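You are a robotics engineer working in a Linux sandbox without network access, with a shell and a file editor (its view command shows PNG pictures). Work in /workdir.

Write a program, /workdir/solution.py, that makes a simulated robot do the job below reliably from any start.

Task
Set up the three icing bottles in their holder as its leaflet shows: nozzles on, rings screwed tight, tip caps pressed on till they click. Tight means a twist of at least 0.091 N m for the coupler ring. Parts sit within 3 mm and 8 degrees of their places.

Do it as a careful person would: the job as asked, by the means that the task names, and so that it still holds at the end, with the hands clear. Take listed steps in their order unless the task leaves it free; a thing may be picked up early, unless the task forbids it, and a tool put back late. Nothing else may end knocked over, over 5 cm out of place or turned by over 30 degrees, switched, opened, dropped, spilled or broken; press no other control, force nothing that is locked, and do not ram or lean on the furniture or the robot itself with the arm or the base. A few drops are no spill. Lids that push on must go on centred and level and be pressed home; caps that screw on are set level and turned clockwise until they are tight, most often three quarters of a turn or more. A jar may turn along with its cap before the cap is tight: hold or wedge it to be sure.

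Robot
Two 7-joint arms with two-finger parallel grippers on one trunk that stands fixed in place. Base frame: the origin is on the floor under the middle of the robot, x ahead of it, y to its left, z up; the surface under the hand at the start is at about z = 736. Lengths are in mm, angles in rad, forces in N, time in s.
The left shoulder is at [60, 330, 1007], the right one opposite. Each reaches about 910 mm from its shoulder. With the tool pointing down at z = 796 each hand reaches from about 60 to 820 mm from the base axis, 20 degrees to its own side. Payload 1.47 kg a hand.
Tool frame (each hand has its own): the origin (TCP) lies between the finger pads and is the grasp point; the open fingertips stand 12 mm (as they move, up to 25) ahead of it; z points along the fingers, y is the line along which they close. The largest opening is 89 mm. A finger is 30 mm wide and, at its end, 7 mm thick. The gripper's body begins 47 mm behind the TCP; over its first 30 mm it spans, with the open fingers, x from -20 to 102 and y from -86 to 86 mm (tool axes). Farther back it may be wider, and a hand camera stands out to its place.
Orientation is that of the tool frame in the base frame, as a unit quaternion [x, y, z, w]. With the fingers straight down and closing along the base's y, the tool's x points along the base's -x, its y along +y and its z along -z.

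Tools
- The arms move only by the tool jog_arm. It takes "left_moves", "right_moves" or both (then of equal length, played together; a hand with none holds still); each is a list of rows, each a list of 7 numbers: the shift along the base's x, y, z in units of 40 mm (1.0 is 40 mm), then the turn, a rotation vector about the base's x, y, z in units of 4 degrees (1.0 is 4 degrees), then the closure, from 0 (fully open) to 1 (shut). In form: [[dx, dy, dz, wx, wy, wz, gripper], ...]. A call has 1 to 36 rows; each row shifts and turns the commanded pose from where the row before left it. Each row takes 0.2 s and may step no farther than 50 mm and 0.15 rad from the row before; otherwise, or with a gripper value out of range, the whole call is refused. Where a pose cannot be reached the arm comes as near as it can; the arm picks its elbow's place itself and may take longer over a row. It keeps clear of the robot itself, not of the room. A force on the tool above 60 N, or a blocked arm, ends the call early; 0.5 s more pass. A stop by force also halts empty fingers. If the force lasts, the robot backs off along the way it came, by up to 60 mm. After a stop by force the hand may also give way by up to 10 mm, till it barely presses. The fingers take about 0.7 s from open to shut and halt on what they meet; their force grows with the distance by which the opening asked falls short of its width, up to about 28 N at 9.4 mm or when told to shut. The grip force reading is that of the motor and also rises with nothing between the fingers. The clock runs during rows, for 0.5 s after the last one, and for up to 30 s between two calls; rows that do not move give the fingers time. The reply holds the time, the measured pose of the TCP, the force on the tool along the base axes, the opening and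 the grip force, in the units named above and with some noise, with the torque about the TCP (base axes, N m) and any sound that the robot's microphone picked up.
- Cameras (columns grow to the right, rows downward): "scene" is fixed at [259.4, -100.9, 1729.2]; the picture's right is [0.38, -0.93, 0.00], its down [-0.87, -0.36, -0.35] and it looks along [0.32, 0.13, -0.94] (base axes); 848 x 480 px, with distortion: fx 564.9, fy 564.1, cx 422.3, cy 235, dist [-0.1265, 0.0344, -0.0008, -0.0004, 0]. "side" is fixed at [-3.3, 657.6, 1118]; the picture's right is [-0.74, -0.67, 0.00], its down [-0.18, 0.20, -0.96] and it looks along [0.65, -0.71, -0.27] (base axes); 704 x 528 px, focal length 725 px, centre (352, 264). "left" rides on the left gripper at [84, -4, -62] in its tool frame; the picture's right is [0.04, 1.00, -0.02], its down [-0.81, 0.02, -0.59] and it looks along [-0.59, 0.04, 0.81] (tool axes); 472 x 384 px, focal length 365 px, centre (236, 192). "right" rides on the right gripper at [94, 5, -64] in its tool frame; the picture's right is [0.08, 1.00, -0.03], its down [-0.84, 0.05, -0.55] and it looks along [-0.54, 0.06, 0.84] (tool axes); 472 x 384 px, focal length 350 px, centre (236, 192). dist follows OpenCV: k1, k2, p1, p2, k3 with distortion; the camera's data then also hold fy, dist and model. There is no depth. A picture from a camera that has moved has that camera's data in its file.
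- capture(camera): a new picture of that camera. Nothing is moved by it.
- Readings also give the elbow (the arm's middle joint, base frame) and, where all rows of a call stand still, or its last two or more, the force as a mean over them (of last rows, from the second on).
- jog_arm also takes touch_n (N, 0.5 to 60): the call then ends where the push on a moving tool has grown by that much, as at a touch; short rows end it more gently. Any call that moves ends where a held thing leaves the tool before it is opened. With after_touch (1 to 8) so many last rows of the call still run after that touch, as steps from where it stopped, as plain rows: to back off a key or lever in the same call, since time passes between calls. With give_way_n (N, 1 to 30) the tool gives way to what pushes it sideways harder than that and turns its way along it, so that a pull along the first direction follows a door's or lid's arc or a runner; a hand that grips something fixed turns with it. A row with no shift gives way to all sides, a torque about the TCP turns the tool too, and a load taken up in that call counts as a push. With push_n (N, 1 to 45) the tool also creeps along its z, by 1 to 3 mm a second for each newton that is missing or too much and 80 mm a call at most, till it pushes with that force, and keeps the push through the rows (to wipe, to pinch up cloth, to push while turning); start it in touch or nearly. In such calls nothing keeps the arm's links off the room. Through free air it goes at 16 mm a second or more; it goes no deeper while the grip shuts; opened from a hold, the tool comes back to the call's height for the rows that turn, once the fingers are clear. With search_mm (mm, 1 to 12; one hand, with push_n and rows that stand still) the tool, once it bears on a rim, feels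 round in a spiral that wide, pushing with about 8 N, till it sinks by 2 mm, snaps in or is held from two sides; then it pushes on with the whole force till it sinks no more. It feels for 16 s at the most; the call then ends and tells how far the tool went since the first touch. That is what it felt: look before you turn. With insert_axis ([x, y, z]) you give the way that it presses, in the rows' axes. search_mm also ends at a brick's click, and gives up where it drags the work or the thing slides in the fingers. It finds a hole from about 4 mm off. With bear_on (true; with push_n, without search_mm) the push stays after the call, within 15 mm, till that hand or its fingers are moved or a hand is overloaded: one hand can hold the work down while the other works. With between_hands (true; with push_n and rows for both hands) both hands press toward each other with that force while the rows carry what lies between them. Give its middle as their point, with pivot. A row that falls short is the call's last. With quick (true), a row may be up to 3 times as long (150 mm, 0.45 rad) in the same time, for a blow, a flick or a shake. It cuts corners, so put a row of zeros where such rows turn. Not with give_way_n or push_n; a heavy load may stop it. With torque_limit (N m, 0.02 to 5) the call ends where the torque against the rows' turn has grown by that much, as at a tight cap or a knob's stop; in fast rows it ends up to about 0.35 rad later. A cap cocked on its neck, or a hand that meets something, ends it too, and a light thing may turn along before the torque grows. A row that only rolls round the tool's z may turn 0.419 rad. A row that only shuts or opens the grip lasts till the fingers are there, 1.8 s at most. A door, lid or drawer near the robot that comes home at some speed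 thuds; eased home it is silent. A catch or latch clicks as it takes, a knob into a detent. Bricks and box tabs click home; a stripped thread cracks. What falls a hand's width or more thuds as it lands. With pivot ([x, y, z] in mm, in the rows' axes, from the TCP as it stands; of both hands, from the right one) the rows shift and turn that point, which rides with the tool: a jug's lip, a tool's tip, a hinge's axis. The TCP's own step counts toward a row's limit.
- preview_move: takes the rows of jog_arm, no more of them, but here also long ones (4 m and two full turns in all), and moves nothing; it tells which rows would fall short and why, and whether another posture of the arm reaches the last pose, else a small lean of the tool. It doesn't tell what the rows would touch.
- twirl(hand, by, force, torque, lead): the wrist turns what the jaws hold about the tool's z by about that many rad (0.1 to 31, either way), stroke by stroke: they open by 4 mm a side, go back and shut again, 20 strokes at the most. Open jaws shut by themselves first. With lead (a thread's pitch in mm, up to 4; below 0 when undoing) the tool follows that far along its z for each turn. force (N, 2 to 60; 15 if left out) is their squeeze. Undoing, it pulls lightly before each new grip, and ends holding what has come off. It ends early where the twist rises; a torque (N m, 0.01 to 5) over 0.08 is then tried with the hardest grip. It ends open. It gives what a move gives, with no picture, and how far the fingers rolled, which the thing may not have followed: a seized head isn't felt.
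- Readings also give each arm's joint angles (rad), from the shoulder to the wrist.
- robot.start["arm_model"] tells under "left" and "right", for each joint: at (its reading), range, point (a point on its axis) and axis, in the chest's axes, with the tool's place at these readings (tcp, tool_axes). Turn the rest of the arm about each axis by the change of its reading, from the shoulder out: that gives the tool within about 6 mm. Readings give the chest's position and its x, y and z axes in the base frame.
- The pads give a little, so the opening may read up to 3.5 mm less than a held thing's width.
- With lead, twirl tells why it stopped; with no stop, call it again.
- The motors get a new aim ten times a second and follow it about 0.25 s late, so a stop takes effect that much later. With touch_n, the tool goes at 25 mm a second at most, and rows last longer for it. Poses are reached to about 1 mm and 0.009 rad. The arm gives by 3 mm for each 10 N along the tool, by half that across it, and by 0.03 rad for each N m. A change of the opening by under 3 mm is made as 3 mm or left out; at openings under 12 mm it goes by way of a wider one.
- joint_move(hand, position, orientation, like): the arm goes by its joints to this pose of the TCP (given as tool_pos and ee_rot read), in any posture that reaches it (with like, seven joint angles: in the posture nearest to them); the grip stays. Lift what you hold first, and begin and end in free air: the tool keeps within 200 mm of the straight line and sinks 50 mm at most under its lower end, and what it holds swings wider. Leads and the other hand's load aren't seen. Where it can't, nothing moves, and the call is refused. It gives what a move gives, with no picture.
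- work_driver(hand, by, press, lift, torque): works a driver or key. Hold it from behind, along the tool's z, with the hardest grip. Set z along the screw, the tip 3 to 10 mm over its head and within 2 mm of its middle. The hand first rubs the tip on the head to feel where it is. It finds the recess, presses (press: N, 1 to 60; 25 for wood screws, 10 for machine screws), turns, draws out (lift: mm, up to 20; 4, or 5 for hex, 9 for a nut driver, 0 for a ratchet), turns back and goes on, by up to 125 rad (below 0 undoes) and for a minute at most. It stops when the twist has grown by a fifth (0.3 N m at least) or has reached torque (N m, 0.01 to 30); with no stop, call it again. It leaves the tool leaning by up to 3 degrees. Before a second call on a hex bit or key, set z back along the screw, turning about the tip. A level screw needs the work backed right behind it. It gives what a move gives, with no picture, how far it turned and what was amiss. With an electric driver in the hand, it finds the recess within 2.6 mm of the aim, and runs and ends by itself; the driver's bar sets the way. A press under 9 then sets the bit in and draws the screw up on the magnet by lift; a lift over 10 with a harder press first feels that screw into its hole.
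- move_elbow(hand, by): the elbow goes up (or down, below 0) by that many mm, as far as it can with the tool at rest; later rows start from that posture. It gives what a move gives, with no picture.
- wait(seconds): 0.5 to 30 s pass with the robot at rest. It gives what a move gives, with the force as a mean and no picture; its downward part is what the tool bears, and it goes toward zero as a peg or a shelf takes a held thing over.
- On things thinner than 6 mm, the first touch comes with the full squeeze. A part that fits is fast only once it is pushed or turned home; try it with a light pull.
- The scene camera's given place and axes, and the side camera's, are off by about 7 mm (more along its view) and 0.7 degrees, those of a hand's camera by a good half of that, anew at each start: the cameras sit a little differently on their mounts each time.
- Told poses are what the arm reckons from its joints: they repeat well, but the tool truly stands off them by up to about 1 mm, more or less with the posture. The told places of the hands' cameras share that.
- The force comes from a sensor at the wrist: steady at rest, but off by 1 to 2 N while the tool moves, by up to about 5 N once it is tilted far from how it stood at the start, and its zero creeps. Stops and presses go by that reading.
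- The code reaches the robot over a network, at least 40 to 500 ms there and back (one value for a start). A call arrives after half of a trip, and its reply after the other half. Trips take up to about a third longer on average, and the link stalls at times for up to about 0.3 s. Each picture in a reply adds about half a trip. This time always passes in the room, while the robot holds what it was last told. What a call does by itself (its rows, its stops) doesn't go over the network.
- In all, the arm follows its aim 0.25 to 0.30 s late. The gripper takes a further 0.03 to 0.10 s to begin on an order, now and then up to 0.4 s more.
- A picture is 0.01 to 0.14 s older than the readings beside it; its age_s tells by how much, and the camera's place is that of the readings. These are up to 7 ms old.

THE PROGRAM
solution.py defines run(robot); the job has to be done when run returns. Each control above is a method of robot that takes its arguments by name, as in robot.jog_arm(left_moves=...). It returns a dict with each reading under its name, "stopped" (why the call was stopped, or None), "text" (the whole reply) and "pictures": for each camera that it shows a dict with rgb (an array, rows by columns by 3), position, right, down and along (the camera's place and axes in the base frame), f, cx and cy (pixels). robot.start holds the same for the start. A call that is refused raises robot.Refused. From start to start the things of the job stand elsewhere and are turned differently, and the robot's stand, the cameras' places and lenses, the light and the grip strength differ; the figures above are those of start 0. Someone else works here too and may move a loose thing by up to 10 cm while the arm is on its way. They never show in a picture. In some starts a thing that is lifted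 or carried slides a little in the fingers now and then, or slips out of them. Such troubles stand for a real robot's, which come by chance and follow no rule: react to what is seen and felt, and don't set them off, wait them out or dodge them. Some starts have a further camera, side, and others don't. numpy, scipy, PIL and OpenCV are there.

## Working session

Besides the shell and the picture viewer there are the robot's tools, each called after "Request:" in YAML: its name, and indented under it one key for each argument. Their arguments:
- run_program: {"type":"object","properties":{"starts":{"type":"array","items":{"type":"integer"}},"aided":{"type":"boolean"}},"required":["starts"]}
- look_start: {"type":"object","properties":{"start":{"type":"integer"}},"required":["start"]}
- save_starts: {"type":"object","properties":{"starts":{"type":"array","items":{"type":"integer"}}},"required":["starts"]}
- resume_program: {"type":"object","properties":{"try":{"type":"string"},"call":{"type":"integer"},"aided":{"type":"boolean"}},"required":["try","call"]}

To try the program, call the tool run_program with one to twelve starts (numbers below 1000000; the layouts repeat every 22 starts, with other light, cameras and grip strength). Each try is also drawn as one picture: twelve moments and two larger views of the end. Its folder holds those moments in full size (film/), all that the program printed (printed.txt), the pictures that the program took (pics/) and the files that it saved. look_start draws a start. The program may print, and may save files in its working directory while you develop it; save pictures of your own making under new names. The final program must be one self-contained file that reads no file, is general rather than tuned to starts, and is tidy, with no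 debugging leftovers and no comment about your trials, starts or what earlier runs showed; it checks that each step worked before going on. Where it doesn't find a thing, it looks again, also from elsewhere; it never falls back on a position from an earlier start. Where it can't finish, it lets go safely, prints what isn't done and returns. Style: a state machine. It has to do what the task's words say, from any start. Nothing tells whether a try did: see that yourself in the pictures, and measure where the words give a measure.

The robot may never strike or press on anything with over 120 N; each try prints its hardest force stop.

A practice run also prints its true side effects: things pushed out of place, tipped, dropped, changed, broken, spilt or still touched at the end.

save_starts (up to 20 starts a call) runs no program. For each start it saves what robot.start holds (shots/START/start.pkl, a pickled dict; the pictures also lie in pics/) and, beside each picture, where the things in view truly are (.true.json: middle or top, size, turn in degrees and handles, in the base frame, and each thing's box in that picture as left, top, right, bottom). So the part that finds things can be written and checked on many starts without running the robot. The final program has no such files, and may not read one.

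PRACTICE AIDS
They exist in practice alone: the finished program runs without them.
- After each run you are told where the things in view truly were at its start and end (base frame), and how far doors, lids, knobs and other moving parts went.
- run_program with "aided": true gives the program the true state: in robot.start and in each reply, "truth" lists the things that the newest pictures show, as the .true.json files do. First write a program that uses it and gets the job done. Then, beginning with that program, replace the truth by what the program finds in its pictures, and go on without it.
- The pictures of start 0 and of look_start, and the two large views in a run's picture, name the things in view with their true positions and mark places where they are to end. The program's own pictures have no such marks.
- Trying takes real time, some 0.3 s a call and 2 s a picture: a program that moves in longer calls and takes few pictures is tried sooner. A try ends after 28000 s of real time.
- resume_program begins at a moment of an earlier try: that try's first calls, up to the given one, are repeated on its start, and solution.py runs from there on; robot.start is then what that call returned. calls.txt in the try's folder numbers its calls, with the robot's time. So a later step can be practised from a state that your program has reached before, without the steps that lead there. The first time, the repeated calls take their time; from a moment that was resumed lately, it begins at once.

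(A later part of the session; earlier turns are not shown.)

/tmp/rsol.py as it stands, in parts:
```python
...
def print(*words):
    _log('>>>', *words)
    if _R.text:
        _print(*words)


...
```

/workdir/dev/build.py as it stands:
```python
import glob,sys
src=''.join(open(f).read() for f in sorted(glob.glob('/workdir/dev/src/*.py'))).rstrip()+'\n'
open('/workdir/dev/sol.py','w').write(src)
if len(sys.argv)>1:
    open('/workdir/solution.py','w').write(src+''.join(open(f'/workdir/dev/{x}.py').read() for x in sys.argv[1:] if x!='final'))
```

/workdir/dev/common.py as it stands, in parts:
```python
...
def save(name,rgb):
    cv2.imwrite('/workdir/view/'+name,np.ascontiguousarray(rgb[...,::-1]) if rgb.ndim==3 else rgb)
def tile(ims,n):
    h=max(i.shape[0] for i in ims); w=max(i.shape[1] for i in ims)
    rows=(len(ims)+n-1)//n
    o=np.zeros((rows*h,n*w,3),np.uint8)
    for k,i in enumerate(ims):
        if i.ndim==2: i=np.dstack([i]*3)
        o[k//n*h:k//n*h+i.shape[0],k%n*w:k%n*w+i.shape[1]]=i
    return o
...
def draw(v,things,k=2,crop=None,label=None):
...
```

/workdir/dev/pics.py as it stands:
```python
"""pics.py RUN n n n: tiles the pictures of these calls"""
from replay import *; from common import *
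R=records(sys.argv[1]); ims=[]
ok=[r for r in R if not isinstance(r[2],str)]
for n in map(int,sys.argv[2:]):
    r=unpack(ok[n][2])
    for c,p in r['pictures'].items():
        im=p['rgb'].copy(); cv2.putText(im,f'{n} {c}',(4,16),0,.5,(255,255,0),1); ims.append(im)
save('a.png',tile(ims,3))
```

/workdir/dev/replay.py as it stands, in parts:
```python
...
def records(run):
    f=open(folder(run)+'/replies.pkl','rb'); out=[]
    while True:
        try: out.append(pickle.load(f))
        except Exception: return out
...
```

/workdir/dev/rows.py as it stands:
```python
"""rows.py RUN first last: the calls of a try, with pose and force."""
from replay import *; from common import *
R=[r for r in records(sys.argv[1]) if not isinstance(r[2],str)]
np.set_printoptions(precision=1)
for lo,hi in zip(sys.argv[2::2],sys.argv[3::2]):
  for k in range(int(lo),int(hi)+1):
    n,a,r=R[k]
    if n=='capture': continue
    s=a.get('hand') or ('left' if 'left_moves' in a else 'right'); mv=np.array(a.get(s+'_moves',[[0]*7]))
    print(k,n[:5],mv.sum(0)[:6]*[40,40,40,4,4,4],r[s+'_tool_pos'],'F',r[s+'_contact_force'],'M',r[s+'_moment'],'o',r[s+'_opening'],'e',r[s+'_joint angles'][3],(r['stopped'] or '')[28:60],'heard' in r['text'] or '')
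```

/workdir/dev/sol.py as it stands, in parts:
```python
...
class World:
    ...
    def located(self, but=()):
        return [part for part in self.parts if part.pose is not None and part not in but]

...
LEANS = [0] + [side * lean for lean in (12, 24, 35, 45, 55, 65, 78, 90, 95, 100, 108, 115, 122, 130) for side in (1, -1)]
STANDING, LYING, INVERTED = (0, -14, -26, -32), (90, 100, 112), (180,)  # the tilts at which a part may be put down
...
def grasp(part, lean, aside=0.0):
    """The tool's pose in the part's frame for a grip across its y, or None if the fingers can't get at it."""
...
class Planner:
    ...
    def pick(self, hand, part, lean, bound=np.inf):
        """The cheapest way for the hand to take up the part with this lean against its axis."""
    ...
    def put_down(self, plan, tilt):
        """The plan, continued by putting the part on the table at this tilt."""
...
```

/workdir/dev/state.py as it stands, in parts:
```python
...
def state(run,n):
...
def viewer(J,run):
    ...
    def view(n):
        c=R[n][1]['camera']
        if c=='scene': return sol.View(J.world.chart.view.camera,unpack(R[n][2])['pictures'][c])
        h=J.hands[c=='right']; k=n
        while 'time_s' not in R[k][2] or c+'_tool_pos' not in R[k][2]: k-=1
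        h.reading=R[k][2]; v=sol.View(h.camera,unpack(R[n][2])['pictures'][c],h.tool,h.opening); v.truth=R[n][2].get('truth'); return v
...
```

Request:
run_program:
  starts: [22,23,25,28,29,31,35,36]
  aided: true

```text
start 22: the program ran to its end; ended at 1786 s after 887 calls; force stops 0; side effects: none; picture: runs/020_start22/film.png
truly, at the start (base frame, mm): bottle holder middle [547.0, -21.0, 753.0], turned -142.0 degrees; pink icing bottle middle [531.0, 194.0, 796.0], turned 135.0 degrees; star nozzle middle [689.0, -184.0, 761.0], turned -117.0 degrees; blue icing bottle middle [712.0, 188.0, 796.0], turned -172.0 degrees; writing nozzle middle [707.0, -290.0, 761.0], turned 79.0 degrees; green icing bottle middle [565.0, 377.0, 788.0], turned -110.0 degrees; leaf nozzle middle [654.0, -229.0, 761.0], turned 161.0 degrees; coupler ring middle [618.0, -188.0, 752.0], turned -77.0 degrees; pink tip cap middle [541.0, -308.0, 754.0], turned 12.0 degrees; coupler ring middle [554.0, -171.0, 752.0], turned -177.0 degrees; blue tip cap middle [530.0, -276.0, 754.0], turned -91.0 degrees; coupler ring middle [632.0, -312.0, 752.0], turned -106.0 degrees; green tip cap middle [553.0, -345.0, 754.0], turned -124.0 degrees; bottle board middle [613.0, 250.0, 740.0], turned -81.0 degrees; nozzle board middle [607.0, -235.0, 740.0], turned -76.0 degrees
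truly, at the end (base frame, mm): bottle holder middle [548.0, -20.0, 753.0], turned -143.0 degrees; pink icing bottle middle [620.0, 25.0, 796.0], turned -143.0 degrees; star nozzle middle [620.0, 25.0, 856.0], turned -128.0 degrees; blue icing bottle middle [552.0, -27.0, 796.0], turned 127.0 degrees; writing nozzle middle [553.0, -26.0, 856.0], turned 9.0 degrees; green icing bottle middle [486.0, -77.0, 796.0], turned -144.0 degrees; leaf nozzle middle [486.0, -77.0, 856.0], turned 172.0 degrees; coupler ring middle [664.0, -209.0, 752.0], turned 120.0 degrees; pink tip cap middle [545.0, -307.0, 754.0], turned 12.0 degrees; coupler ring middle [552.0, -27.0, 836.0], turned -66.0 degrees; blue tip cap middle [553.0, -26.0, 867.0], turned -16.0 degrees; coupler ring middle [486.0, -77.0, 836.0], turned 23.0 degrees; green tip cap middle [486.0, -77.0, 867.0], turned 11.0 degrees; tea towel middle [479.0, -566.0, 756.0], its own corners [[614.0, -557.0, 737.0], [544.0, -506.0, 737.0], [348.0, -615.0, 737.0], [447.0, -580.0, 764.0]], 21% lying open; pink t-shirt middle [483.0, 606.0, 768.0], its own corners (two of the hem, then the upper outer ends) [[562.0, 609.0, 738.0], [490.0, 602.0, 737.0], [435.0, 705.0, 737.0], [536.0, 528.0, 737.0]], the middle of its top edge [399.0, 630.0, 741.0], 20% lying open
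take: dropped the green bottle on purpose from 95
take: dropped the silver nozzle on purpose from 54
take: dropped the white ring on purpose from 86
nudge: the white ring could not be pushed aside
nudge: the white ring could not be pushed aside
nudge: the white ring could not be pushed aside
nudge: the white ring could not be pushed aside
nudge: the white ring could not be pushed aside
take: dropped the green cap on purpose from 101
take: the green cap is not where it was
Not done: the pink bottle has no ring.

start 23: the program ran to its end; ended at 1297 s after 749 calls; force stops 0; side effects: none; picture: runs/020_start23/film.png
truly, at the start (base frame, mm): bottle holder middle [585.0, -81.0, 762.0], turned 161.0 degrees; pink icing bottle middle [698.0, 172.0, 804.0], turned 174.0 degrees; star nozzle middle [681.0, -423.0, 768.0], turned 115.0 degrees; blue icing bottle middle [748.0, 57.0, 804.0], turned 10.0 degrees; writing nozzle middle [680.0, -520.0, 761.0], turned -19.0 degrees; green icing bottle middle [653.0, 65.0, 804.0], turned -123.0 degrees; leaf nozzle middle [649.0, -410.0, 768.0], turned 111.0 degrees; coupler ring middle [581.0, -364.0, 760.0], turned 128.0 degrees; pink tip cap middle [512.0, -521.0, 761.0], turned 61.0 degrees; coupler ring middle [574.0, -447.0, 760.0], turned -24.0 degrees; blue tip cap middle [523.0, -440.0, 761.0], turned -45.0 degrees; coupler ring middle [556.0, -505.0, 760.0], turned 28.0 degrees; green tip cap middle [535.0, -335.0, 761.0], turned -57.0 degrees; nozzle board middle [585.0, -450.0, 749.0], turned -109.0 degrees; bottle board middle [712.0, 116.0, 749.0], turned -86.0 degrees; tea towel middle [404.0, -707.0, 765.0], its own corners [[537.0, -723.0, 746.0], [479.0, -660.0, 746.0],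 [265.0, -730.0, 746.0], [369.0, -715.0, 772.0]], 21% lying open
truly, at the end (base frame, mm): bottle holder middle [585.0, -81.0, 762.0], turned 159.0 degrees; pink icing bottle middle [660.0, -116.0, 804.0], turned 158.0 degrees; star nozzle middle [660.0, -116.0, 863.0], turned 46.0 degrees; blue icing bottle middle [582.0, -88.0, 804.0], turned -21.0 degrees; writing nozzle middle [583.0, -88.0, 863.0], turned 22.0 degrees; green icing bottle middle [505.0, -58.0, 804.0], turned -113.0 degrees; leaf nozzle middle [505.0, -57.0, 863.0], turned 123.0 degrees; coupler ring middle [593.0, -393.0, 760.0], turned 44.0 degrees; pink tip cap middle [660.0, -116.0, 874.0], turned 102.0 degrees; coupler ring middle [660.0, -116.0, 843.0], turned -115.0 degrees; blue tip cap middle [523.0, -440.0, 761.0], turned -45.0 degrees; coupler ring middle [505.0, -58.0, 843.0], turned -45.0 degrees; green tip cap middle [505.0, -57.0, 874.0], turned -9.0 degrees; nozzle board middle [585.0, -450.0, 749.0], turned -109.0 degrees; tea towel middle [404.0, -707.0, 765.0], its own corners [[537.0, -723.0, 746.0], [479.0, -660.0, 746.0], [265.0, -730.0, 746.0], [369.0, -715.0, 772.0]], 21% lying open; pink t-shirt middle [626.0, 444.0, 777.0], its own corners (two of the hem, then the upper outer ends) [[704.0, 432.0, 746.0], [632.0, 439.0, 746.0], [598.0, 550.0, 746.0], [664.0, 357.0, 746.0]], the middle of its top edge [548.0, 483.0, 750.0], 20% lying open
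take: dropped the gold nozzle on purpose from 97
take: dropped the white ring on purpose from 105
nudge: the white ring could not be pushed aside
nudge: the white ring could not be pushed aside
nudge: the white ring could not be pushed aside
take: dropped the green cap on purpose from 81
Not done: the blue bottle has no ring.

start 25: the program ran to its end; ended at 1134 s after 682 calls; force stops 0; side effects: none; picture: runs/020_start25/film.png
truly, at the start (base frame, mm): bottle holder middle [613.0, 32.0, 753.0], turned 20.0 degrees; blue icing bottle middle [718.0, 258.0, 795.0], turned 142.0 degrees; star nozzle middle [601.0, -292.0, 760.0], turned -100.0 degrees; pink icing bottle middle [660.0, 295.0, 795.0], turned -162.0 degrees; writing nozzle middle [719.0, -291.0, 752.0], turned -43.0 degrees; green icing bottle middle [577.0, 440.0, 786.0], turned -172.0 degrees; leaf nozzle middle [655.0, -226.0, 760.0], turned -53.0 degrees; coupler ring middle [593.0, -193.0, 752.0], turned -56.0 degrees; blue tip cap middle [580.0, -134.0, 745.0], turned 51.0 degrees; coupler ring middle [619.0, -319.0, 752.0], turned 128.0 degrees; pink tip cap middle [727.0, -353.0, 745.0], turned 86.0 degrees; coupler ring middle [561.0, -371.0, 744.0], turned -67.0 degrees; green tip cap middle [542.0, -234.0, 754.0], turned 35.0 degrees; bottle board middle [657.0, 282.0, 741.0], turned -86.0 degrees; nozzle board middle [612.0, -256.0, 741.0], turned -101.0 degrees; tea towel middle [477.0, -550.0, 757.0], its own corners [[611.0, -544.0, 737.0], [543.0, -492.0, 737.0], [344.0, -596.0, 737.0], [444.0, -564.0, 764.0]], 21% lying open
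truly, at the end (base frame, mm): bottle holder middle [614.0, 32.0, 753.0], turned 18.0 degrees; blue icing bottle middle [537.0, 13.0, 794.0], turned 108.0 degrees; star nozzle middle [536.0, 13.0, 851.0], turned -15.0 degrees; pink icing bottle middle [612.0, 38.0, 794.0], turned -72.0 degrees; writing nozzle middle [612.0, 38.0, 851.0], turned -6.0 degrees; green icing bottle middle [689.0, 64.0, 794.0], turned -162.0 degrees; leaf nozzle middle [689.0, 63.0, 851.0], turned -26.0 degrees; coupler ring middle [537.0, 13.0, 832.0], turned 167.0 degrees; blue tip cap middle [536.0, 13.0, 862.0], turned 80.0 degrees; coupler ring middle [612.0, 38.0, 832.0], turned 5.0 degrees; pink tip cap middle [612.0, 38.0, 862.0], turned 110.0 degrees; coupler ring middle [689.0, 64.0, 832.0], turned 174.0 degrees; green tip cap middle [689.0, 63.0, 862.0], turned 45.0 degrees; tea towel middle [477.0, -550.0, 757.0], its own corners [[611.0, -544.0, 737.0], [543.0, -492.0, 737.0], [344.0, -596.0, 737.0], [444.0, -564.0, 764.0]], 21% lying open; pink t-shirt middle [509.0, 621.0, 768.0], its own corners (two of the hem, then the upper outer ends) [[589.0, 623.0, 738.0], [516.0, 617.0, 738.0], [464.0, 722.0, 738.0], [561.0, 542.0, 738.0]], the middle of its top edge [426.0, 648.0, 741.0], 20% lying open; nozzle board middle [612.0, -256.0, 741.0], turned -101.0 degrees
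take: dropped the pink bottle on purpose from 81
take: the pink bottle is not where it was
take: dropped the gold nozzle on purpose from 67
put_aside: stopped in row 6 (right hand): the held thing left the tool; the commanded pose is now the measured one
take: dropped the white ring on purpose from 96
take: dropped the blue cap on purpose from 112
Done: the three bottles stand in the holder with their nozzles, tight rings and clicked caps.

start 28: the program ran to its end; ended at 1596 s after 789 calls; force stops 0; side effects: none; picture: runs/020_start28/film.png
truly, at the start (base frame, mm): bottle holder middle [665.0, 162.0, 762.0], turned 22.0 degrees; blue icing bottle middle [602.0, 320.0, 803.0], turned -101.0 degrees; star nozzle middle [728.0, -70.0, 769.0], turned -69.0 degrees; pink icing bottle middle [625.0, 444.0, 803.0], turned 118.0 degrees; writing nozzle middle [630.0, -214.0, 769.0], turned -149.0 degrees; green icing bottle middle [747.0, 480.0, 803.0], turned 38.0 degrees; leaf nozzle middle [756.0, -88.0, 769.0], turned 14.0 degrees; coupler ring middle [748.0, -244.0, 761.0], turned 10.0 degrees; blue tip cap middle [652.0, -85.0, 762.0], turned -110.0 degrees; coupler ring middle [585.0, -109.0, 761.0], turned 0.0 degrees; pink tip cap middle [622.0, -42.0, 762.0], turned -1.0 degrees; coupler ring middle [657.0, -196.0, 761.0], turned 150.0 degrees; green tip cap middle [725.0, -227.0, 762.0], turned -108.0 degrees; nozzle board middle [667.0, -146.0, 750.0], turned -104.0 degrees; tea towel middle [541.0, -447.0, 766.0], its own corners [[676.0, -437.0, 747.0], [606.0, -386.0, 747.0], [410.0, -496.0, 747.0], [509.0, -461.0, 773.0]], 21% lying open
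truly, at the end (base frame, mm): bottle holder middle [666.0, 161.0, 762.0], turned 22.0 degrees; blue icing bottle middle [552.0, 253.0, 766.0], turned -169.0 degrees; star nozzle middle [728.0, -70.0, 769.0], turned -69.0 degrees; pink icing bottle middle [664.0, 167.0, 803.0], turned 112.0 degrees; writing nozzle middle [664.0, 166.0, 859.0], turned 1.0 degrees; green icing bottle middle [737.0, 197.0, 803.0], turned 22.0 degrees; leaf nozzle middle [783.0, -28.0, 753.0], turned 31.0 degrees; coupler ring middle [748.0, -244.0, 761.0], turned 10.0 degrees; blue tip cap middle [652.0, -85.0, 762.0], turned -110.0 degrees; coupler ring middle [585.0, -109.0, 761.0], turned 0.0 degrees; pink tip cap middle [664.0, 166.0, 870.0], turned -7.0 degrees; coupler ring middle [664.0, 167.0, 840.0], turned 97.0 degrees; green tip cap middle [725.0, -227.0, 762.0], turned -108.0 degrees; tea towel middle [541.0, -447.0, 766.0], its own corners [[676.0, -437.0, 747.0], [606.0, -386.0, 747.0], [410.0, -496.0, 747.0], [509.0, -461.0, 773.0]], 21% lying open
take: dropped the blue bottle on purpose from 73
study: the blue bottle is not where it seemed to be
study: the blue bottle is not where it seemed to be
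study: the blue bottle is not where it seemed to be
study: the blue bottle is not where it seemed to be
study: the blue bottle is not where it seemed to be
study: the blue bottle is not where it seemed to be
study: the blue bottle is not where it seemed to be
study: the blue bottle is not where it seemed to be
study: the blue bottle is not where it seemed to be
take: dropped the black nozzle on purpose from 49
nudge: the black nozzle could not be pushed aside
take: dropped the white ring on purpose from 63
Not done: the blue bottle is not in the holder; the green bottle has no nozzle.

start 29: the program ran to its end; ended at 1033 s after 596 calls; force stops 0; side effects: none; picture: runs/020_start29/film.png
truly, at the start (base frame, mm): bottle holder middle [634.0, 88.0, 755.0], turned -88.0 degrees; blue icing bottle middle [701.0, 292.0, 796.0], turned -33.0 degrees; star nozzle middle [764.0, -164.0, 763.0], turned 25.0 degrees; green icing bottle middle [452.0, 325.0, 789.0], turned -18.0 degrees; writing nozzle middle [767.0, -209.0, 763.0], turned 124.0 degrees; pink icing bottle middle [673.0, 464.0, 789.0], turned -33.0 degrees; leaf nozzle middle [799.0, -68.0, 755.0], turned -2.0 degrees; coupler ring middle [706.0, -93.0, 746.0], turned -158.0 degrees; blue tip cap middle [646.0, -100.0, 748.0], turned 92.0 degrees; coupler ring middle [712.0, -213.0, 755.0], turned 168.0 degrees; green tip cap middle [734.0, -277.0, 756.0], turned -98.0 degrees; coupler ring middle [829.0, -265.0, 755.0], turned -166.0 degrees; pink tip cap middle [722.0, -304.0, 756.0], turned 95.0 degrees; bottle board middle [643.0, 336.0, 743.0], turned -81.0 degrees
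truly, at the end (base frame, mm): bottle holder middle [633.0, 88.0, 755.0], turned -90.0 degrees; blue icing bottle middle [641.0, 169.0, 796.0], turned -92.0 degrees; star nozzle middle [641.0, 169.0, 853.0], turned 58.0 degrees; green icing bottle middle [640.0, 89.0, 796.0], turned -2.0 degrees; writing nozzle middle [641.0, 88.0, 853.0], turned 142.0 degrees; pink icing bottle middle [640.0, 8.0, 796.0], turned 180.0 degrees; leaf nozzle middle [362.0, 169.0, 746.0], turned -83.0 degrees; coupler ring middle [641.0, 169.0, 834.0], turned -80.0 degrees; blue tip cap middle [641.0, 169.0, 864.0], turned 85.0 degrees; coupler ring middle [715.0, -217.0, 755.0], turned 167.0 degrees; green tip cap middle [641.0, 88.0, 864.0], turned -83.0 degrees; coupler ring middle [640.0, 89.0, 834.0], turned -31.0 degrees; pink tip cap middle [722.0, -308.0, 756.0], turned 94.0 degrees; pink t-shirt middle [400.0, 615.0, 771.0], its own corners (two of the hem, then the upper outer ends) [[476.0, 637.0, 740.0], [408.0, 613.0, 740.0], [330.0, 700.0, 740.0], [470.0, 552.0, 740.0]], the middle of its top edge [313.0, 619.0, 744.0], 20% lying open
take: dropped the black nozzle on purpose from 73
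nudge: the black nozzle could not be pushed aside
nudge: the black nozzle could not be pushed aside
nudge: the black nozzle could not be pushed aside
take: the white ring is not where it was
Not done: the pink bottle has no nozzle.

start 31: the program ran to its end; ended at 1190 s after 710 calls; force stops 0; side effects: nozzle star on the floor; picture: runs/020_start31/film.png
truly, at the start (base frame, mm): bottle holder middle [716.0, 55.0, 756.0], turned 148.0 degrees; pink icing bottle middle [824.0, 398.0, 792.0], turned -127.0 degrees; star nozzle middle [770.0, -355.0, 754.0], turned -47.0 degrees; green icing bottle middle [638.0, 299.0, 800.0], turned -50.0 degrees; writing nozzle middle [807.0, -254.0, 754.0], turned 23.0 degrees; blue icing bottle middle [847.0, 295.0, 800.0], turned -97.0 degrees; leaf nozzle middle [722.0, -349.0, 754.0], turned 79.0 degrees; coupler ring middle [604.0, -253.0, 754.0], turned 165.0 degrees; pink tip cap middle [769.0, -327.0, 755.0], turned 154.0 degrees; coupler ring middle [691.0, -310.0, 754.0], turned 119.0 degrees; green tip cap middle [733.0, -272.0, 755.0], turned -39.0 degrees; coupler ring middle [607.0, -306.0, 754.0], turned 71.0 degrees; blue tip cap middle [623.0, -207.0, 755.0], turned -144.0 degrees; tea towel middle [521.0, -526.0, 758.0], its own corners [[655.0, -532.0, 738.0], [592.0, -474.0, 738.0], [384.0, -560.0, 738.0], [487.0, -537.0, 765.0]], 21% lying open; nozzle board middle [690.0, -241.0, 742.0], turned -89.0 degrees
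truly, at the end (base frame, mm): bottle holder middle [717.0, 56.0, 756.0], turned 147.0 degrees; pink icing bottle middle [786.0, 2.0, 800.0], turned -122.0 degrees; star nozzle middle [447.0, -40.0, 5.0], turned 179.0 degrees; green icing bottle middle [714.0, 49.0, 800.0], turned -125.0 degrees; writing nozzle middle [714.0, 50.0, 861.0], turned 37.0 degrees; blue icing bottle middle [641.0, 97.0, 800.0], turned -125.0 degrees; leaf nozzle middle [641.0, 97.0, 861.0], turned 175.0 degrees; coupler ring middle [641.0, 97.0, 841.0], turned -32.0 degrees; pink tip cap middle [769.0, -327.0, 755.0], turned 154.0 degrees; coupler ring middle [714.0, 49.0, 841.0], turned -73.0 degrees; green tip cap middle [714.0, 50.0, 873.0], turned -1.0 degrees; coupler ring middle [508.0, 2.0, 745.0], turned 100.0 degrees; blue tip cap middle [641.0, 97.0, 873.0], turned -120.0 degrees; tea towel middle [521.0, -526.0, 758.0], its own corners [[655.0, -532.0, 738.0], [592.0, -474.0, 738.0], [384.0, -560.0, 738.0], [487.0, -537.0, 765.0]], 21% lying open
take: dropped the green bottle on purpose from 99
take: the green bottle did not come up
take: dropped the gold nozzle on purpose from 54
put_on: stopped (right hand): the held thing left the tool; the commanded pose is now the measured one
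search: the gold nozzle was not found
take: dropped the white ring on purpose from 73
Not done: the pink bottle has no nozzle.

start 35: the program ran to its end; ended at 952 s after 575 calls; force stops 0; side effects: none; picture: runs/020_start35/film.png
truly, at the start (base frame, mm): bottle holder middle [651.0, -8.0, 767.0], turned -5.0 degrees; pink icing bottle middle [768.0, 308.0, 810.0], turned 123.0 degrees; star nozzle middle [627.0, -172.0, 774.0], turned 48.0 degrees; green icing bottle middle [646.0, 187.0, 810.0], turned 49.0 degrees; writing nozzle middle [754.0, -177.0, 774.0], turned 48.0 degrees; blue icing bottle middle [663.0, 321.0, 810.0], turned -144.0 degrees; leaf nozzle middle [741.0, -347.0, 774.0], turned 118.0 degrees; coupler ring middle [677.0, -203.0, 765.0], turned 34.0 degrees; pink tip cap middle [702.0, -286.0, 767.0], turned -148.0 degrees; coupler ring middle [644.0, -248.0, 765.0], turned 41.0 degrees; green tip cap middle [758.0, -232.0, 767.0], turned 115.0 degrees; coupler ring middle [627.0, -309.0, 765.0], turned -28.0 degrees; blue tip cap middle [598.0, -238.0, 767.0], turned -168.0 degrees; nozzle board middle [657.0, -255.0, 753.0], turned -97.0 degrees; tea towel middle [478.0, -550.0, 769.0], its own corners [[612.0, -560.0, 750.0], [551.0, -500.0, 750.0], [341.0, -580.0, 750.0], [444.0, -560.0, 777.0]], 21% lying open
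truly, at the end (base frame, mm): bottle holder middle [651.0, -8.0, 767.0], turned -5.0 degrees; pink icing bottle middle [568.0, 6.0, 810.0], turned 174.0 degrees; star nozzle middle [568.0, 6.0, 870.0], turned 65.0 degrees; green icing bottle middle [652.0, -1.0, 810.0], turned 83.0 degrees; writing nozzle middle [652.0, -1.0, 870.0], turned 65.0 degrees; blue icing bottle middle [737.0, -9.0, 810.0], turned 175.0 degrees; leaf nozzle middle [904.0, -356.0, 757.0], turned -50.0 degrees; coupler ring middle [652.0, -1.0, 850.0], turned 138.0 degrees; pink tip cap middle [568.0, 6.0, 882.0], turned -118.0 degrees; coupler ring middle [644.0, -248.0, 765.0], turned 41.0 degrees; green tip cap middle [652.0, -1.0, 882.0], turned 144.0 degrees; coupler ring middle [568.0, 6.0, 850.0], turned 88.0 degrees; blue tip cap middle [598.0, -238.0, 767.0], turned -168.0 degrees; tea towel middle [478.0, -550.0, 769.0], its own corners [[612.0, -560.0, 750.0], [551.0, -500.0, 750.0], [341.0, -580.0, 750.0], [444.0, -560.0, 777.0]], 21% lying open
take: dropped the pink bottle on purpose from 51
take: dropped the black nozzle on purpose from 98
Not done: the blue bottle has no nozzle.

start 36: the program ran to its end; ended at 995 s after 592 calls; force stops 0; side effects: none; picture: runs/020_start36/film.png
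truly, at the start (base frame, mm): bottle holder middle [620.0, -50.0, 751.0], turned 166.0 degrees; pink icing bottle middle [776.0, 305.0, 795.0], turned 126.0 degrees; star nozzle middle [714.0, -232.0, 758.0], turned 144.0 degrees; blue icing bottle middle [758.0, 204.0, 795.0], turned 42.0 degrees; writing nozzle middle [713.0, -391.0, 750.0], turned -20.0 degrees; green icing bottle middle [556.0, 275.0, 787.0], turned -99.0 degrees; leaf nozzle middle [734.0, -195.0, 758.0], turned 33.0 degrees; coupler ring middle [676.0, -160.0, 749.0], turned 122.0 degrees; pink tip cap middle [579.0, -258.0, 750.0], turned 77.0 degrees; coupler ring middle [637.0, -215.0, 749.0], turned -95.0 degrees; blue tip cap middle [707.0, -282.0, 750.0], turned 160.0 degrees; coupler ring middle [660.0, -269.0, 749.0], turned 39.0 degrees; green tip cap middle [595.0, -174.0, 750.0], turned -140.0 degrees; nozzle board middle [669.0, -229.0, 737.0], turned -105.0 degrees; bottle board middle [727.0, 255.0, 737.0], turned -102.0 degrees
truly, at the end (base frame, mm): bottle holder middle [620.0, -50.0, 751.0], turned 165.0 degrees; pink icing bottle middle [702.0, -79.0, 795.0], turned 164.0 degrees; star nozzle middle [703.0, -79.0, 857.0], turned 165.0 degrees; blue icing bottle middle [618.0, -58.0, 795.0], turned 74.0 degrees; writing nozzle middle [619.0, -58.0, 857.0], turned 11.0 degrees; green icing bottle middle [534.0, -36.0, 795.0], turned -106.0 degrees; leaf nozzle middle [534.0, -36.0, 857.0], turned 114.0 degrees; coupler ring middle [534.0, -36.0, 836.0], turned 142.0 degrees; pink tip cap middle [703.0, -79.0, 869.0], turned 88.0 degrees; coupler ring middle [618.0, -58.0, 836.0], turned -161.0 degrees; blue tip cap middle [619.0, -58.0, 869.0], turned -177.0 degrees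; coupler ring middle [702.0, -79.0, 836.0], turned -51.0 degrees; green tip cap middle [534.0, -36.0, 869.0], turned 124.0 degrees; tea towel middle [460.0, -574.0, 753.0], its own corners [[594.0, -582.0, 734.0], [532.0, -523.0, 734.0], [323.0, -607.0, 734.0], [426.0, -585.0, 760.0]], 21% lying open; pink t-shirt middle [607.0, 588.0, 764.0], its own corners (two of the hem, then the upper outer ends) [[686.0, 582.0, 734.0], [613.0, 584.0, 734.0], [572.0, 692.0, 734.0], [651.0, 504.0, 734.0]], the middle of its top edge [527.0, 622.0, 738.0], 20% lying open
take: dropped the black nozzle on purpose from 60
study: the black nozzle is not where it seemed to be
take: dropped the white ring on purpose from 76
take: dropped the green cap on purpose from 82
Done: the three bottles stand in the holder with their nozzles, tight rings and clicked caps.
```

```bash
cd /workdir/dev; python3 build.py debug
cat > af.sh <<'E'
#!/bin/bash
# af.sh RUN pattern lines: log after first match, without tracks of checks
grep -m1 -A${3:-30} "$2" /workdir/runs/$1/log.txt | grep -vE "RECOVER|stereo| cpu |SEARCH" | sed -E 's/ +/ /g; s/\[ /[/g; s/^\[[0-9]+ //' | cut -c1-130
E
chmod +x af.sh; ./af.sh 020_start22 "dropped the white" 48; echo; ./af.sh 020_start23 "dropped the white" 30
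```

```text
#451] >>> take: dropped the white ring on purpose from 86
#460] found white ring 0.63 err [-0.5 0.7 -1.3] tilt 180/180 doubtful
#460] STUDY
#471] found white ring 0.37 err [-0.5 0.6 -1.2] tilt 179/180 doubtful
#471] NUDGE
#487] found white ring 0.74 err [-0.1 0.4 -1.3] tilt 180/180 doubtful
#487] STUDY
#498] found white ring 0.44 err [0.3 0.6 -1.2] tilt 179/180 doubtful
#498] NUDGE
#503] touch 4 left [-1.5 -0.1 -6.1] F [0.7 0.5 1.6]
#503] >>> nudge: the white ring could not be pushed aside
#514] found white ring 0.67 err [-0.3 -0.2 -1.3] tilt 180/180 doubtful
#514] STUDY
#525] found white ring 0.36 err [-0.1 -0.3 -1.1] tilt 179/180 doubtful
#525] NUDGE
#530] touch 4 left [-1. -0.9 -5.9] F [0.7 0.7 1.1]
#530] >>> nudge: the white ring could not be pushed aside
#541] found white ring 0.66 err [0.1 0.1 -1.3] tilt 180/180 doubtful
#541] STUDY
#552] found white ring 0.40 err [0.4 -0.1 -1.1] tilt 179/180 doubtful
#552] NUDGE
#557] touch 4 left [-0.6 -0.7 -6. ] F [0.6 0.3 1.3]
#557] >>> nudge: the white ring could not be pushed aside
#568] found white ring 0.67 err [0. 0.3 -1.3] tilt 180/180 doubtful
#568] STUDY
#579] found white ring 0.41 err [0.2 0.3 -1.2] tilt 179/180 doubtful
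#579] NUDGE
#584] touch 4 left [-0.5 -0. -6.1] F [1.1 -0.2 0.7]
#584] >>> nudge: the white ring could not be pushed aside
#595] found white ring 0.68 err [-0.5 -0.3 -1.3] tilt 180/180 doubtful

#310] >>> take: dropped the white ring on purpose from 105
#319] found white ring 0.62 err [2.5 1.1 1.5] tilt 180/180 doubtful
#319] STUDY
#330] found white ring 0.61 err [1.9 0.8 1.6] tilt 179/180 doubtful
#330] TAKE white ring right lean 0 cost 0 socket 0 
#335] track white ring 0.89 by [-1.5 -0.3 0.1 -0. 0. -0. ] err [1.4 0.7 1.7] tilt 0/0
#337] track white ring 0.88 by [-0.2 -0.5 -0. 0. -0. 0. ] err [1.2 0.2 1.6] tilt 0/0
#341] PUT_ON
#345] load 0.77 by [0.1 0.2 -0. 0. 0.2 -0. ] err [-0.9 1.2 2.4] tilt 0/0 open 30.0
#345] track base 0.78 by [-0.3 0.1 0.1 0. 0. 0.1] err [-0.9 0.7 1.3] tilt 0/0
#347] load 0.79 by [-0.3 0.3 -0. 0. 0.1 -0. ] err [-0.8 0.8 1.9] tilt 0/0 open 30.0
#347] track base 0.81 by [0.3 -0.4 0.1 0. 0. 0.1] err [-0.7 0.3 1.3] tilt 0/0
#348] touch 4 left [-0.6 -0.2 -17.2] F [0.3 -0.5 1.4]
#352] CHECK
#353] track white ring 0.73 by [-0.3 1. 0. -0.2 -0. -0. ] err [0.1 0.4 2.8] tilt 0/0
#353] SCREW
#356] track base 0.73 by [1.5 1.6 0.2 0. 0. -0.3] err [1.8 0.9 1.4] tilt 0/0
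#359] turn -280 lim 0.08 stop False z 865.1 M [0.02, 0.04, -0.02] F [-0.1, 1.2, 3.1] open 30.8
#363] turn -280 lim 0.08 stop True z 866.0 M [0.03, 0.06, 0.0] F [1.4, -0.3, 1.1] open 31.2
#366] turn -40 lim 0.18 stop True z 866.1 M [0.04, 0.09, 0.0] F [0.1, -0.8, 1.2] open 31.2
#368] CHECK
#369] track white ring 0.77 by [-2.2 0.2 0.2 -0. -0.1 -0. ] err [-1.4 3. 1.4] tilt 0/0
#369] TAKE white ring right lean 0 cost 0 socket 2 
#372] track white ring 0.86 by [-1.5 -0.3 0.1 -0. -0. -0. ] err [1.1 0.4 1.6] tilt 0/0
#374] track white ring 0.89 by [-0.1 -0.4 -0. 0. -0. 0. ] err [0.9 0. 1.6] tilt 0/0
#378] PUT_ON
#382] load 0.69 by [-0.1 -0. -0. -0.1 0.1 -0. ] err [0.2 0.4 2.5] tilt 0/1 open 30.8
#382] track base 0.77 by [0.1 1.9 -0.1 0. 0. -0.2] err [-0.1 1.4 1.2] tilt 0/0
```

```bash
cd /workdir/dev; grep -n -A3 "^RING\|^CAP\|^def nozzle\|^NOZZLES" src/20_solids.py | cut -c1-200; cat > t26.py <<'E'
from state import *; from sol import *; import time
J=state('020_start22',471); W=J.world; P=J.planner; part=[p for p in W.located() if p.tilt>170][0]; view=viewer(J,'020_start22')
for lean in LEANS:
    for h in J.hands:
        p=P.pick(h,part,lean)
        if p: print(lean,h.side,round(p.cost),[(t,bool(P.put_down(p,t))) for t in STANDING+LYING])
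print([(l,grasp(part,l) is not None) for l in(115,122,130,140,150,180)])
V=[view(n) for n,c in view.shots if 460<n<=471]
save('a.png',tile([draw(v,[part],3,(part.middle,60)) for v in V],3))
E
python3 t26.py
```

```text
142:NOZZLES = {colour: Solid([lathe([(8.8, 0.8), (8.8, 8), (8.1, 14), (6.7, 20)] + tip), lathe([(11.07, 0), (11.07, 1.1)])],
143-                         hollows=[lathe([(7.7, 0)])[::-1]]) for colour, tip in NOZZLE_TIPS.items()}
144:RING = Solid([lathe([(15.45, 0), (15.45, 14.06), (14.7, 15.3)])],
145-             hollows=[lathe([(9.34, 15.3)]), lathe([(12.3, 0)])[::-1]])
146:CAP = Solid([lathe([(10.23, 0), (10.23, 13.5), (8.36, 18.1)])], hollows=[lathe([(7.4, 0)])[::-1]])
147-
148-FINGER = Solid([cuboid([-15, 0, -24], [15, 7.16, 0])], dark=True)
149-FINGER_SHADE = Solid([np.vstack([cuboid([-16, 0.3, -60], [16, 8.5, 1]), cuboid([-17, 0.3, -60], [17, 26, -38])])], spacing=9)
end of record
[(115, False), (122, False), (130, False), (140, False), (150, True), (180, True)]
```

View /workdir/view/a.png

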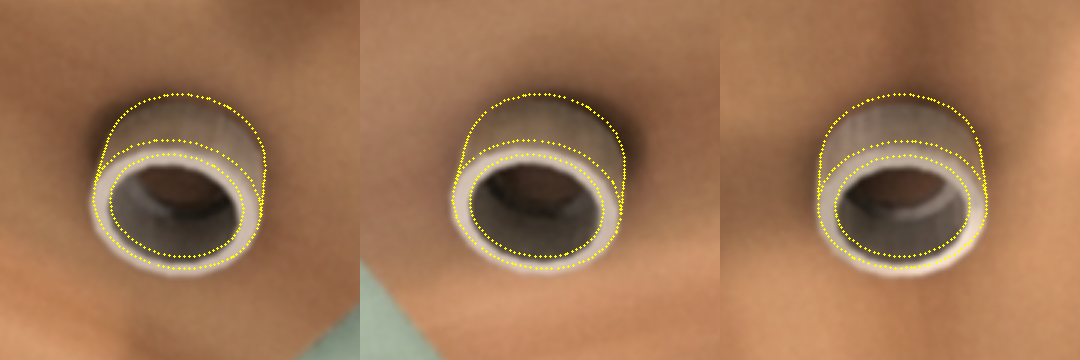

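```bash
cd /workdir/dev; python3 rows.py 020_start22 472 479 | cut -c1-170; python3 rows.py 020_start22 499 504 | cut -c1-170; ./af.sh 020_start28 "dropped the blue" 16;  ./af.sh 020_start28 "dropped the black" 40; ./af.sh 020_start29 "dropped the black" 50
```

```text
472 jog_a [0. 0. 0. 0. 0. 0.] [596.1, -158.7, 847.9] F [0.9, 0.6, 0.4] M [-0.05, 0.15, 0.02] o 0.0 e 1.855  
473 jog_a [ 0.   0.  47.1  0.   0.   0. ] [595.8, -158.7, 894.5] F [0.9, 0.5, 0.6] M [-0.03, 0.16, 0.01] o 0.0 e 1.81  
474 joint [0 0 0 0 0 0] [578.2, -176.8, 894.9] F [1.2, 0.7, 0.4] M [-0.07, 0.2, 0.02] o 0.0 e 1.866  
475 jog_a [ -0.1   0.4 -74.3   0.    0.1   0.2] [577.7, -176.8, 820.5] F [0.9, 0.6, 0.1] M [-0.07, 0.15, 0.03] o 0.0 e 1.934  
476 jog_a [  0.4   0.4 -49.9   0.2  -0.1  -0.3] [578.7, -175.7, 770.7] F [0.9, 0.6, 0.4] M [-0.04, 0.15, 0.03] o 0.0 e 1.953  
477 jog_a [ 47.7 -13.7  -0.1  -0.3   0.    0.2] [626.3, -190.0, 771.1] F [0.8, 0.6, 0.1] M [-0.05, 0.15, 0.03] o 0.0 e 1.749  
478 jog_a [-48.2  13.6  -0.5   0.1  -0.1   0.2] [578.5, -176.5, 770.9] F [1.0, 0.6, 0.3] M [-0.05, 0.16, 0.03] o 0.0 e 1.951  
479 jog_a [-0.4  0.1 49.7  0.1  0.1 -0.2] [578.0, -176.6, 820.3] F [0.7, 0.6, 0.3] M [-0.05, 0.12, 0.03] o 0.0 e 1.939  
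499 jog_a [0. 0. 0. 0. 0. 0.] [638.1, -176.3, 849.0] F [0.8, 0.9, 0.5] M [-0.08, 0.14, 0.01] o 0.0 e 1.637  
500 jog_a [ 0.  0. 46.  0.  0.  0.] [637.8, -176.2, 895.4] F [0.8, 0.8, 0.4] M [-0.06, 0.13, 0.0] o 0.0 e 1.588  
501 joint [0 0 0 0 0 0] [656.1, -225.4, 894.9] F [0.9, 0.7, 0.7] M [-0.06, 0.14, 0.03] o 0.0 e 1.543  
502 jog_a [  0.2   0.2 -74.3   0.1   0.    0.2] [656.5, -224.6, 820.4] F [0.6, 0.7, 0.6] M [-0.06, 0.12, 0.02] o 0.0 e 1.62  
503 jog_a [ -0.2  -0.6 -49.8  -0.3   0.1  -0.3] [657.8, -225.1, 776.7] F [0.7, 0.5, 1.6] M [-0.06, 0.13, 0.03] o 0.0 e 1.625 d): the force on the tool change 
504 jog_a [0. 0. 0. 0. 0. 0.] [658.0, -225.6, 777.5] F [1.1, 0.2, 2.3] M [0.0, 0.13, 0.02] o 10.0 e 1.625  
#91] >>> take: dropped the blue bottle on purpose from 73
#128] found blue bottle 0.58 err [-11.4 29.1 -5.2] tilt 99/81 doubtful
#128] STUDY
#137] >>> study: the blue bottle is not where it seemed to be
#144] found blue bottle 0.53 err [-1. 1.5 4.6] tilt 85/81 doubtful
#144] STUDY
#414] >>> take: dropped the black nozzle on purpose from 49
#430] found black nozzle 0.73 err [0.6 0.1 -0.7] tilt 102/103 doubtful
#430] STUDY
#441] found black nozzle 0.49 err [0.5 -0.1 -0.7] tilt 102/103 doubtful
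#441] NUDGE
#457] found black nozzle 0.74 err [0.2 1.2 -0.7] tilt 102/103 doubtful
#457] STUDY
#471] found black nozzle 0.45 err [0.2 0.4 -0.7] tilt 102/103 doubtful
#471] NUDGE
#487] found black nozzle 0.67 err [-0.5 0.6 -0.7] tilt 102/102 doubtful
#487] STUDY
#501] found black nozzle 0.63 err [0. 0.4 -0.8] tilt 102/102 doubtful
#501] NUDGE
#507] touch 4 left [7.5 -7.4 -3.6] F [-0.2 -0.1 0.4]
#507] >>> nudge: the black nozzle could not be pushed aside
#518] found black nozzle 0.74 err [-0.3 0.9 -0.8] tilt 102/102 doubtful
#518] STUDY
#529] found black nozzle 0.64 err [-0.3 0.3 -0.7] tilt 102/102 doubtful
#529] NUDGE
#547] found black nozzle 0.64 err [-0.2 -0. -0.7] tilt 102/102 doubtful
#547] STUDY
#558] found black nozzle 0.51 err [0.2 -0.4 -0.6] tilt 102/102 doubtful
#558] NUDGE
#574] found black nozzle 0.61 err [-0.4 0. -0.7] tilt 102/102 doubtful
#574] STUDY
#589] found black nozzle 0.60 err [-0. 0.1 -0.6] tilt 102/102 doubtful
#135] >>> take: dropped the black nozzle on purpose from 73
#145] found black nozzle 0.78 err [0. 0.5 -1.2] tilt 102/103 doubtful
#145] STUDY
#156] found black nozzle 0.70 err [0.1 0.4 -1.2] tilt 102/103 doubtful
#156] TAKE gold nozzle right lean 24 cost 18 socket 0 
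#161] track gold nozzle 0.83 by [-0. -0. -0. -0. 0. 0.] err [-0.1 -0.1 -1. ] tilt 0/0
#163] track gold nozzle 0.75 by [-0. -0.2 -0. 0. -0. 0. ] err [-0.1 -0.3 -1. ] tilt 0/0
#167] PUT_ON
#171] load 0.80 by [-0.2 0.3 -0. -0.1 -0.3 -0. ] err [0.2 -0.6 -1.1] tilt 0/0 open 16.8
#171] track blue bottle 0.96 by [0.1 -1.3 0. 0. 0. 0. ] err [0.4 -0.6 -0.2] tilt 0/0
#173] load 0.86 by [0.1 -0.2 0. -0. 0.1 -0. ] err [-0. -0.3 -1.1] tilt 0/0 open 16.8
#174] touch 4 left [-0.6 -0.5 -11.8] F [0. -0.1 1. ]
#177] CHECK
#178] track gold nozzle 0.97 by [0.6 0.5 -0. 0.5 0.2 0. ] err [0.1 -0.2 -0.8] tilt 1/0
#178] TAKE silver nozzle right lean 12 cost 7 socket 1 
#181] track silver nozzle 0.77 by [-0.2 -0.1 0. 0. 0. 0. ] err [-0.4 -0.7 -0.9] tilt 0/0
#183] track silver nozzle 0.56 by [-0. 0. 0. -0. 0. 0.] err [-0.4 -0.7 -0.9] tilt 0/0
#187] PUT_ON
#191] load 0.84 by [-0.2 0.2 0. 0.1 0. 0. ] err [-0.1 -0.6 -1.2] tilt 0/1 open 16.5
#191] track green bottle 0.85 by [-1.3 -2.5 0.2 0. 0. 0.1] err [-0.1 -0.4 -0.1] tilt 0/0
#193] load 0.93 by [-0.2 -0.1 0. 0. 0.1 0. ] err [-0.8 -0.8 -1.3] tilt 0/1 open 16.5
#193] track green bottle 0.79 by [0. -0.3 0.1 0. 0. -0. ] err [-0.1 -0.7 -0.2] tilt 0/0
#194] touch 4 left [-0.5 -0.4 -11.5] F [0.1 -0.1 0.8]
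#197] CHECK
#198] track silver nozzle 0.93 by [0.4 0.4 -0. 0. -0. -0. ] err [-0.6 -0.3 -0.8] tilt 0/0
#198] NUDGE
#203] touch 4 left [26.7 7.4 0.2] F [-0.1 0.1 0.6]
#203] >>> nudge: the black nozzle could not be pushed aside
#214] found black nozzle 0.79 err [-0.1 -0.8 -0.2] tilt 102/102 doubtful
#214] STUDY
#225] found black nozzle 0.76 err [-0.1 -0.4 -0.1] tilt 102/102 doubtful
#225] NUDGE
#241] found black nozzle 0.77 err [0.1 -0.7 -0.3] tilt 102/102 doubtful
#241] STUDY
#252] found black nozzle 0.73 err [0.1 -0.2 -0.2] tilt 102/102 doubtful
#252] NUDGE
#258] touch 4 left [21.2 -6.5 -2.5] F [-0.5 0.5 2.3]
#258] >>> nudge: the black nozzle could not be pushed aside
#269] found black nozzle 0.76 err [-0.2 -0.7 -0.2] tilt 102/102 doubtful
#269] STUDY
```

```bash
cd /workdir/dev; python3 - <<'E'
import sys; sys.path.insert(0,'.')
from replay import *
R=[r for r in records('020_start22') if not isinstance(r[2],str)]
for n in(471,487,514,541): print(n,[(t['name'][:8],t['centre'],t['tilt']) for t in R[n][2]['truth'] if abs(t['centre'][0]-650)<80 and abs(t['centre'][1]+220)<80])
E
python3 pics.py 020_start28 128 131 134 137 430 441
```

```text
471 [('coupler ', [612.0, -186.0, 752.0], 180), ('nozzle b', [609.0, -234.0, 740.0], 0)]
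487 [('coupler ', [656.0, -199.0, 752.0], 180), ('nozzle b', [609.0, -234.0, 740.0], 0)]
514 [('coupler ', [657.0, -193.0, 752.0], 180), ('nozzle b', [610.0, -233.0, 740.0], 0)]
541 [('coupler ', [655.0, -190.0, 752.0], 180), ('nozzle b', [610.0, -233.0, 740.0], 0)]
```

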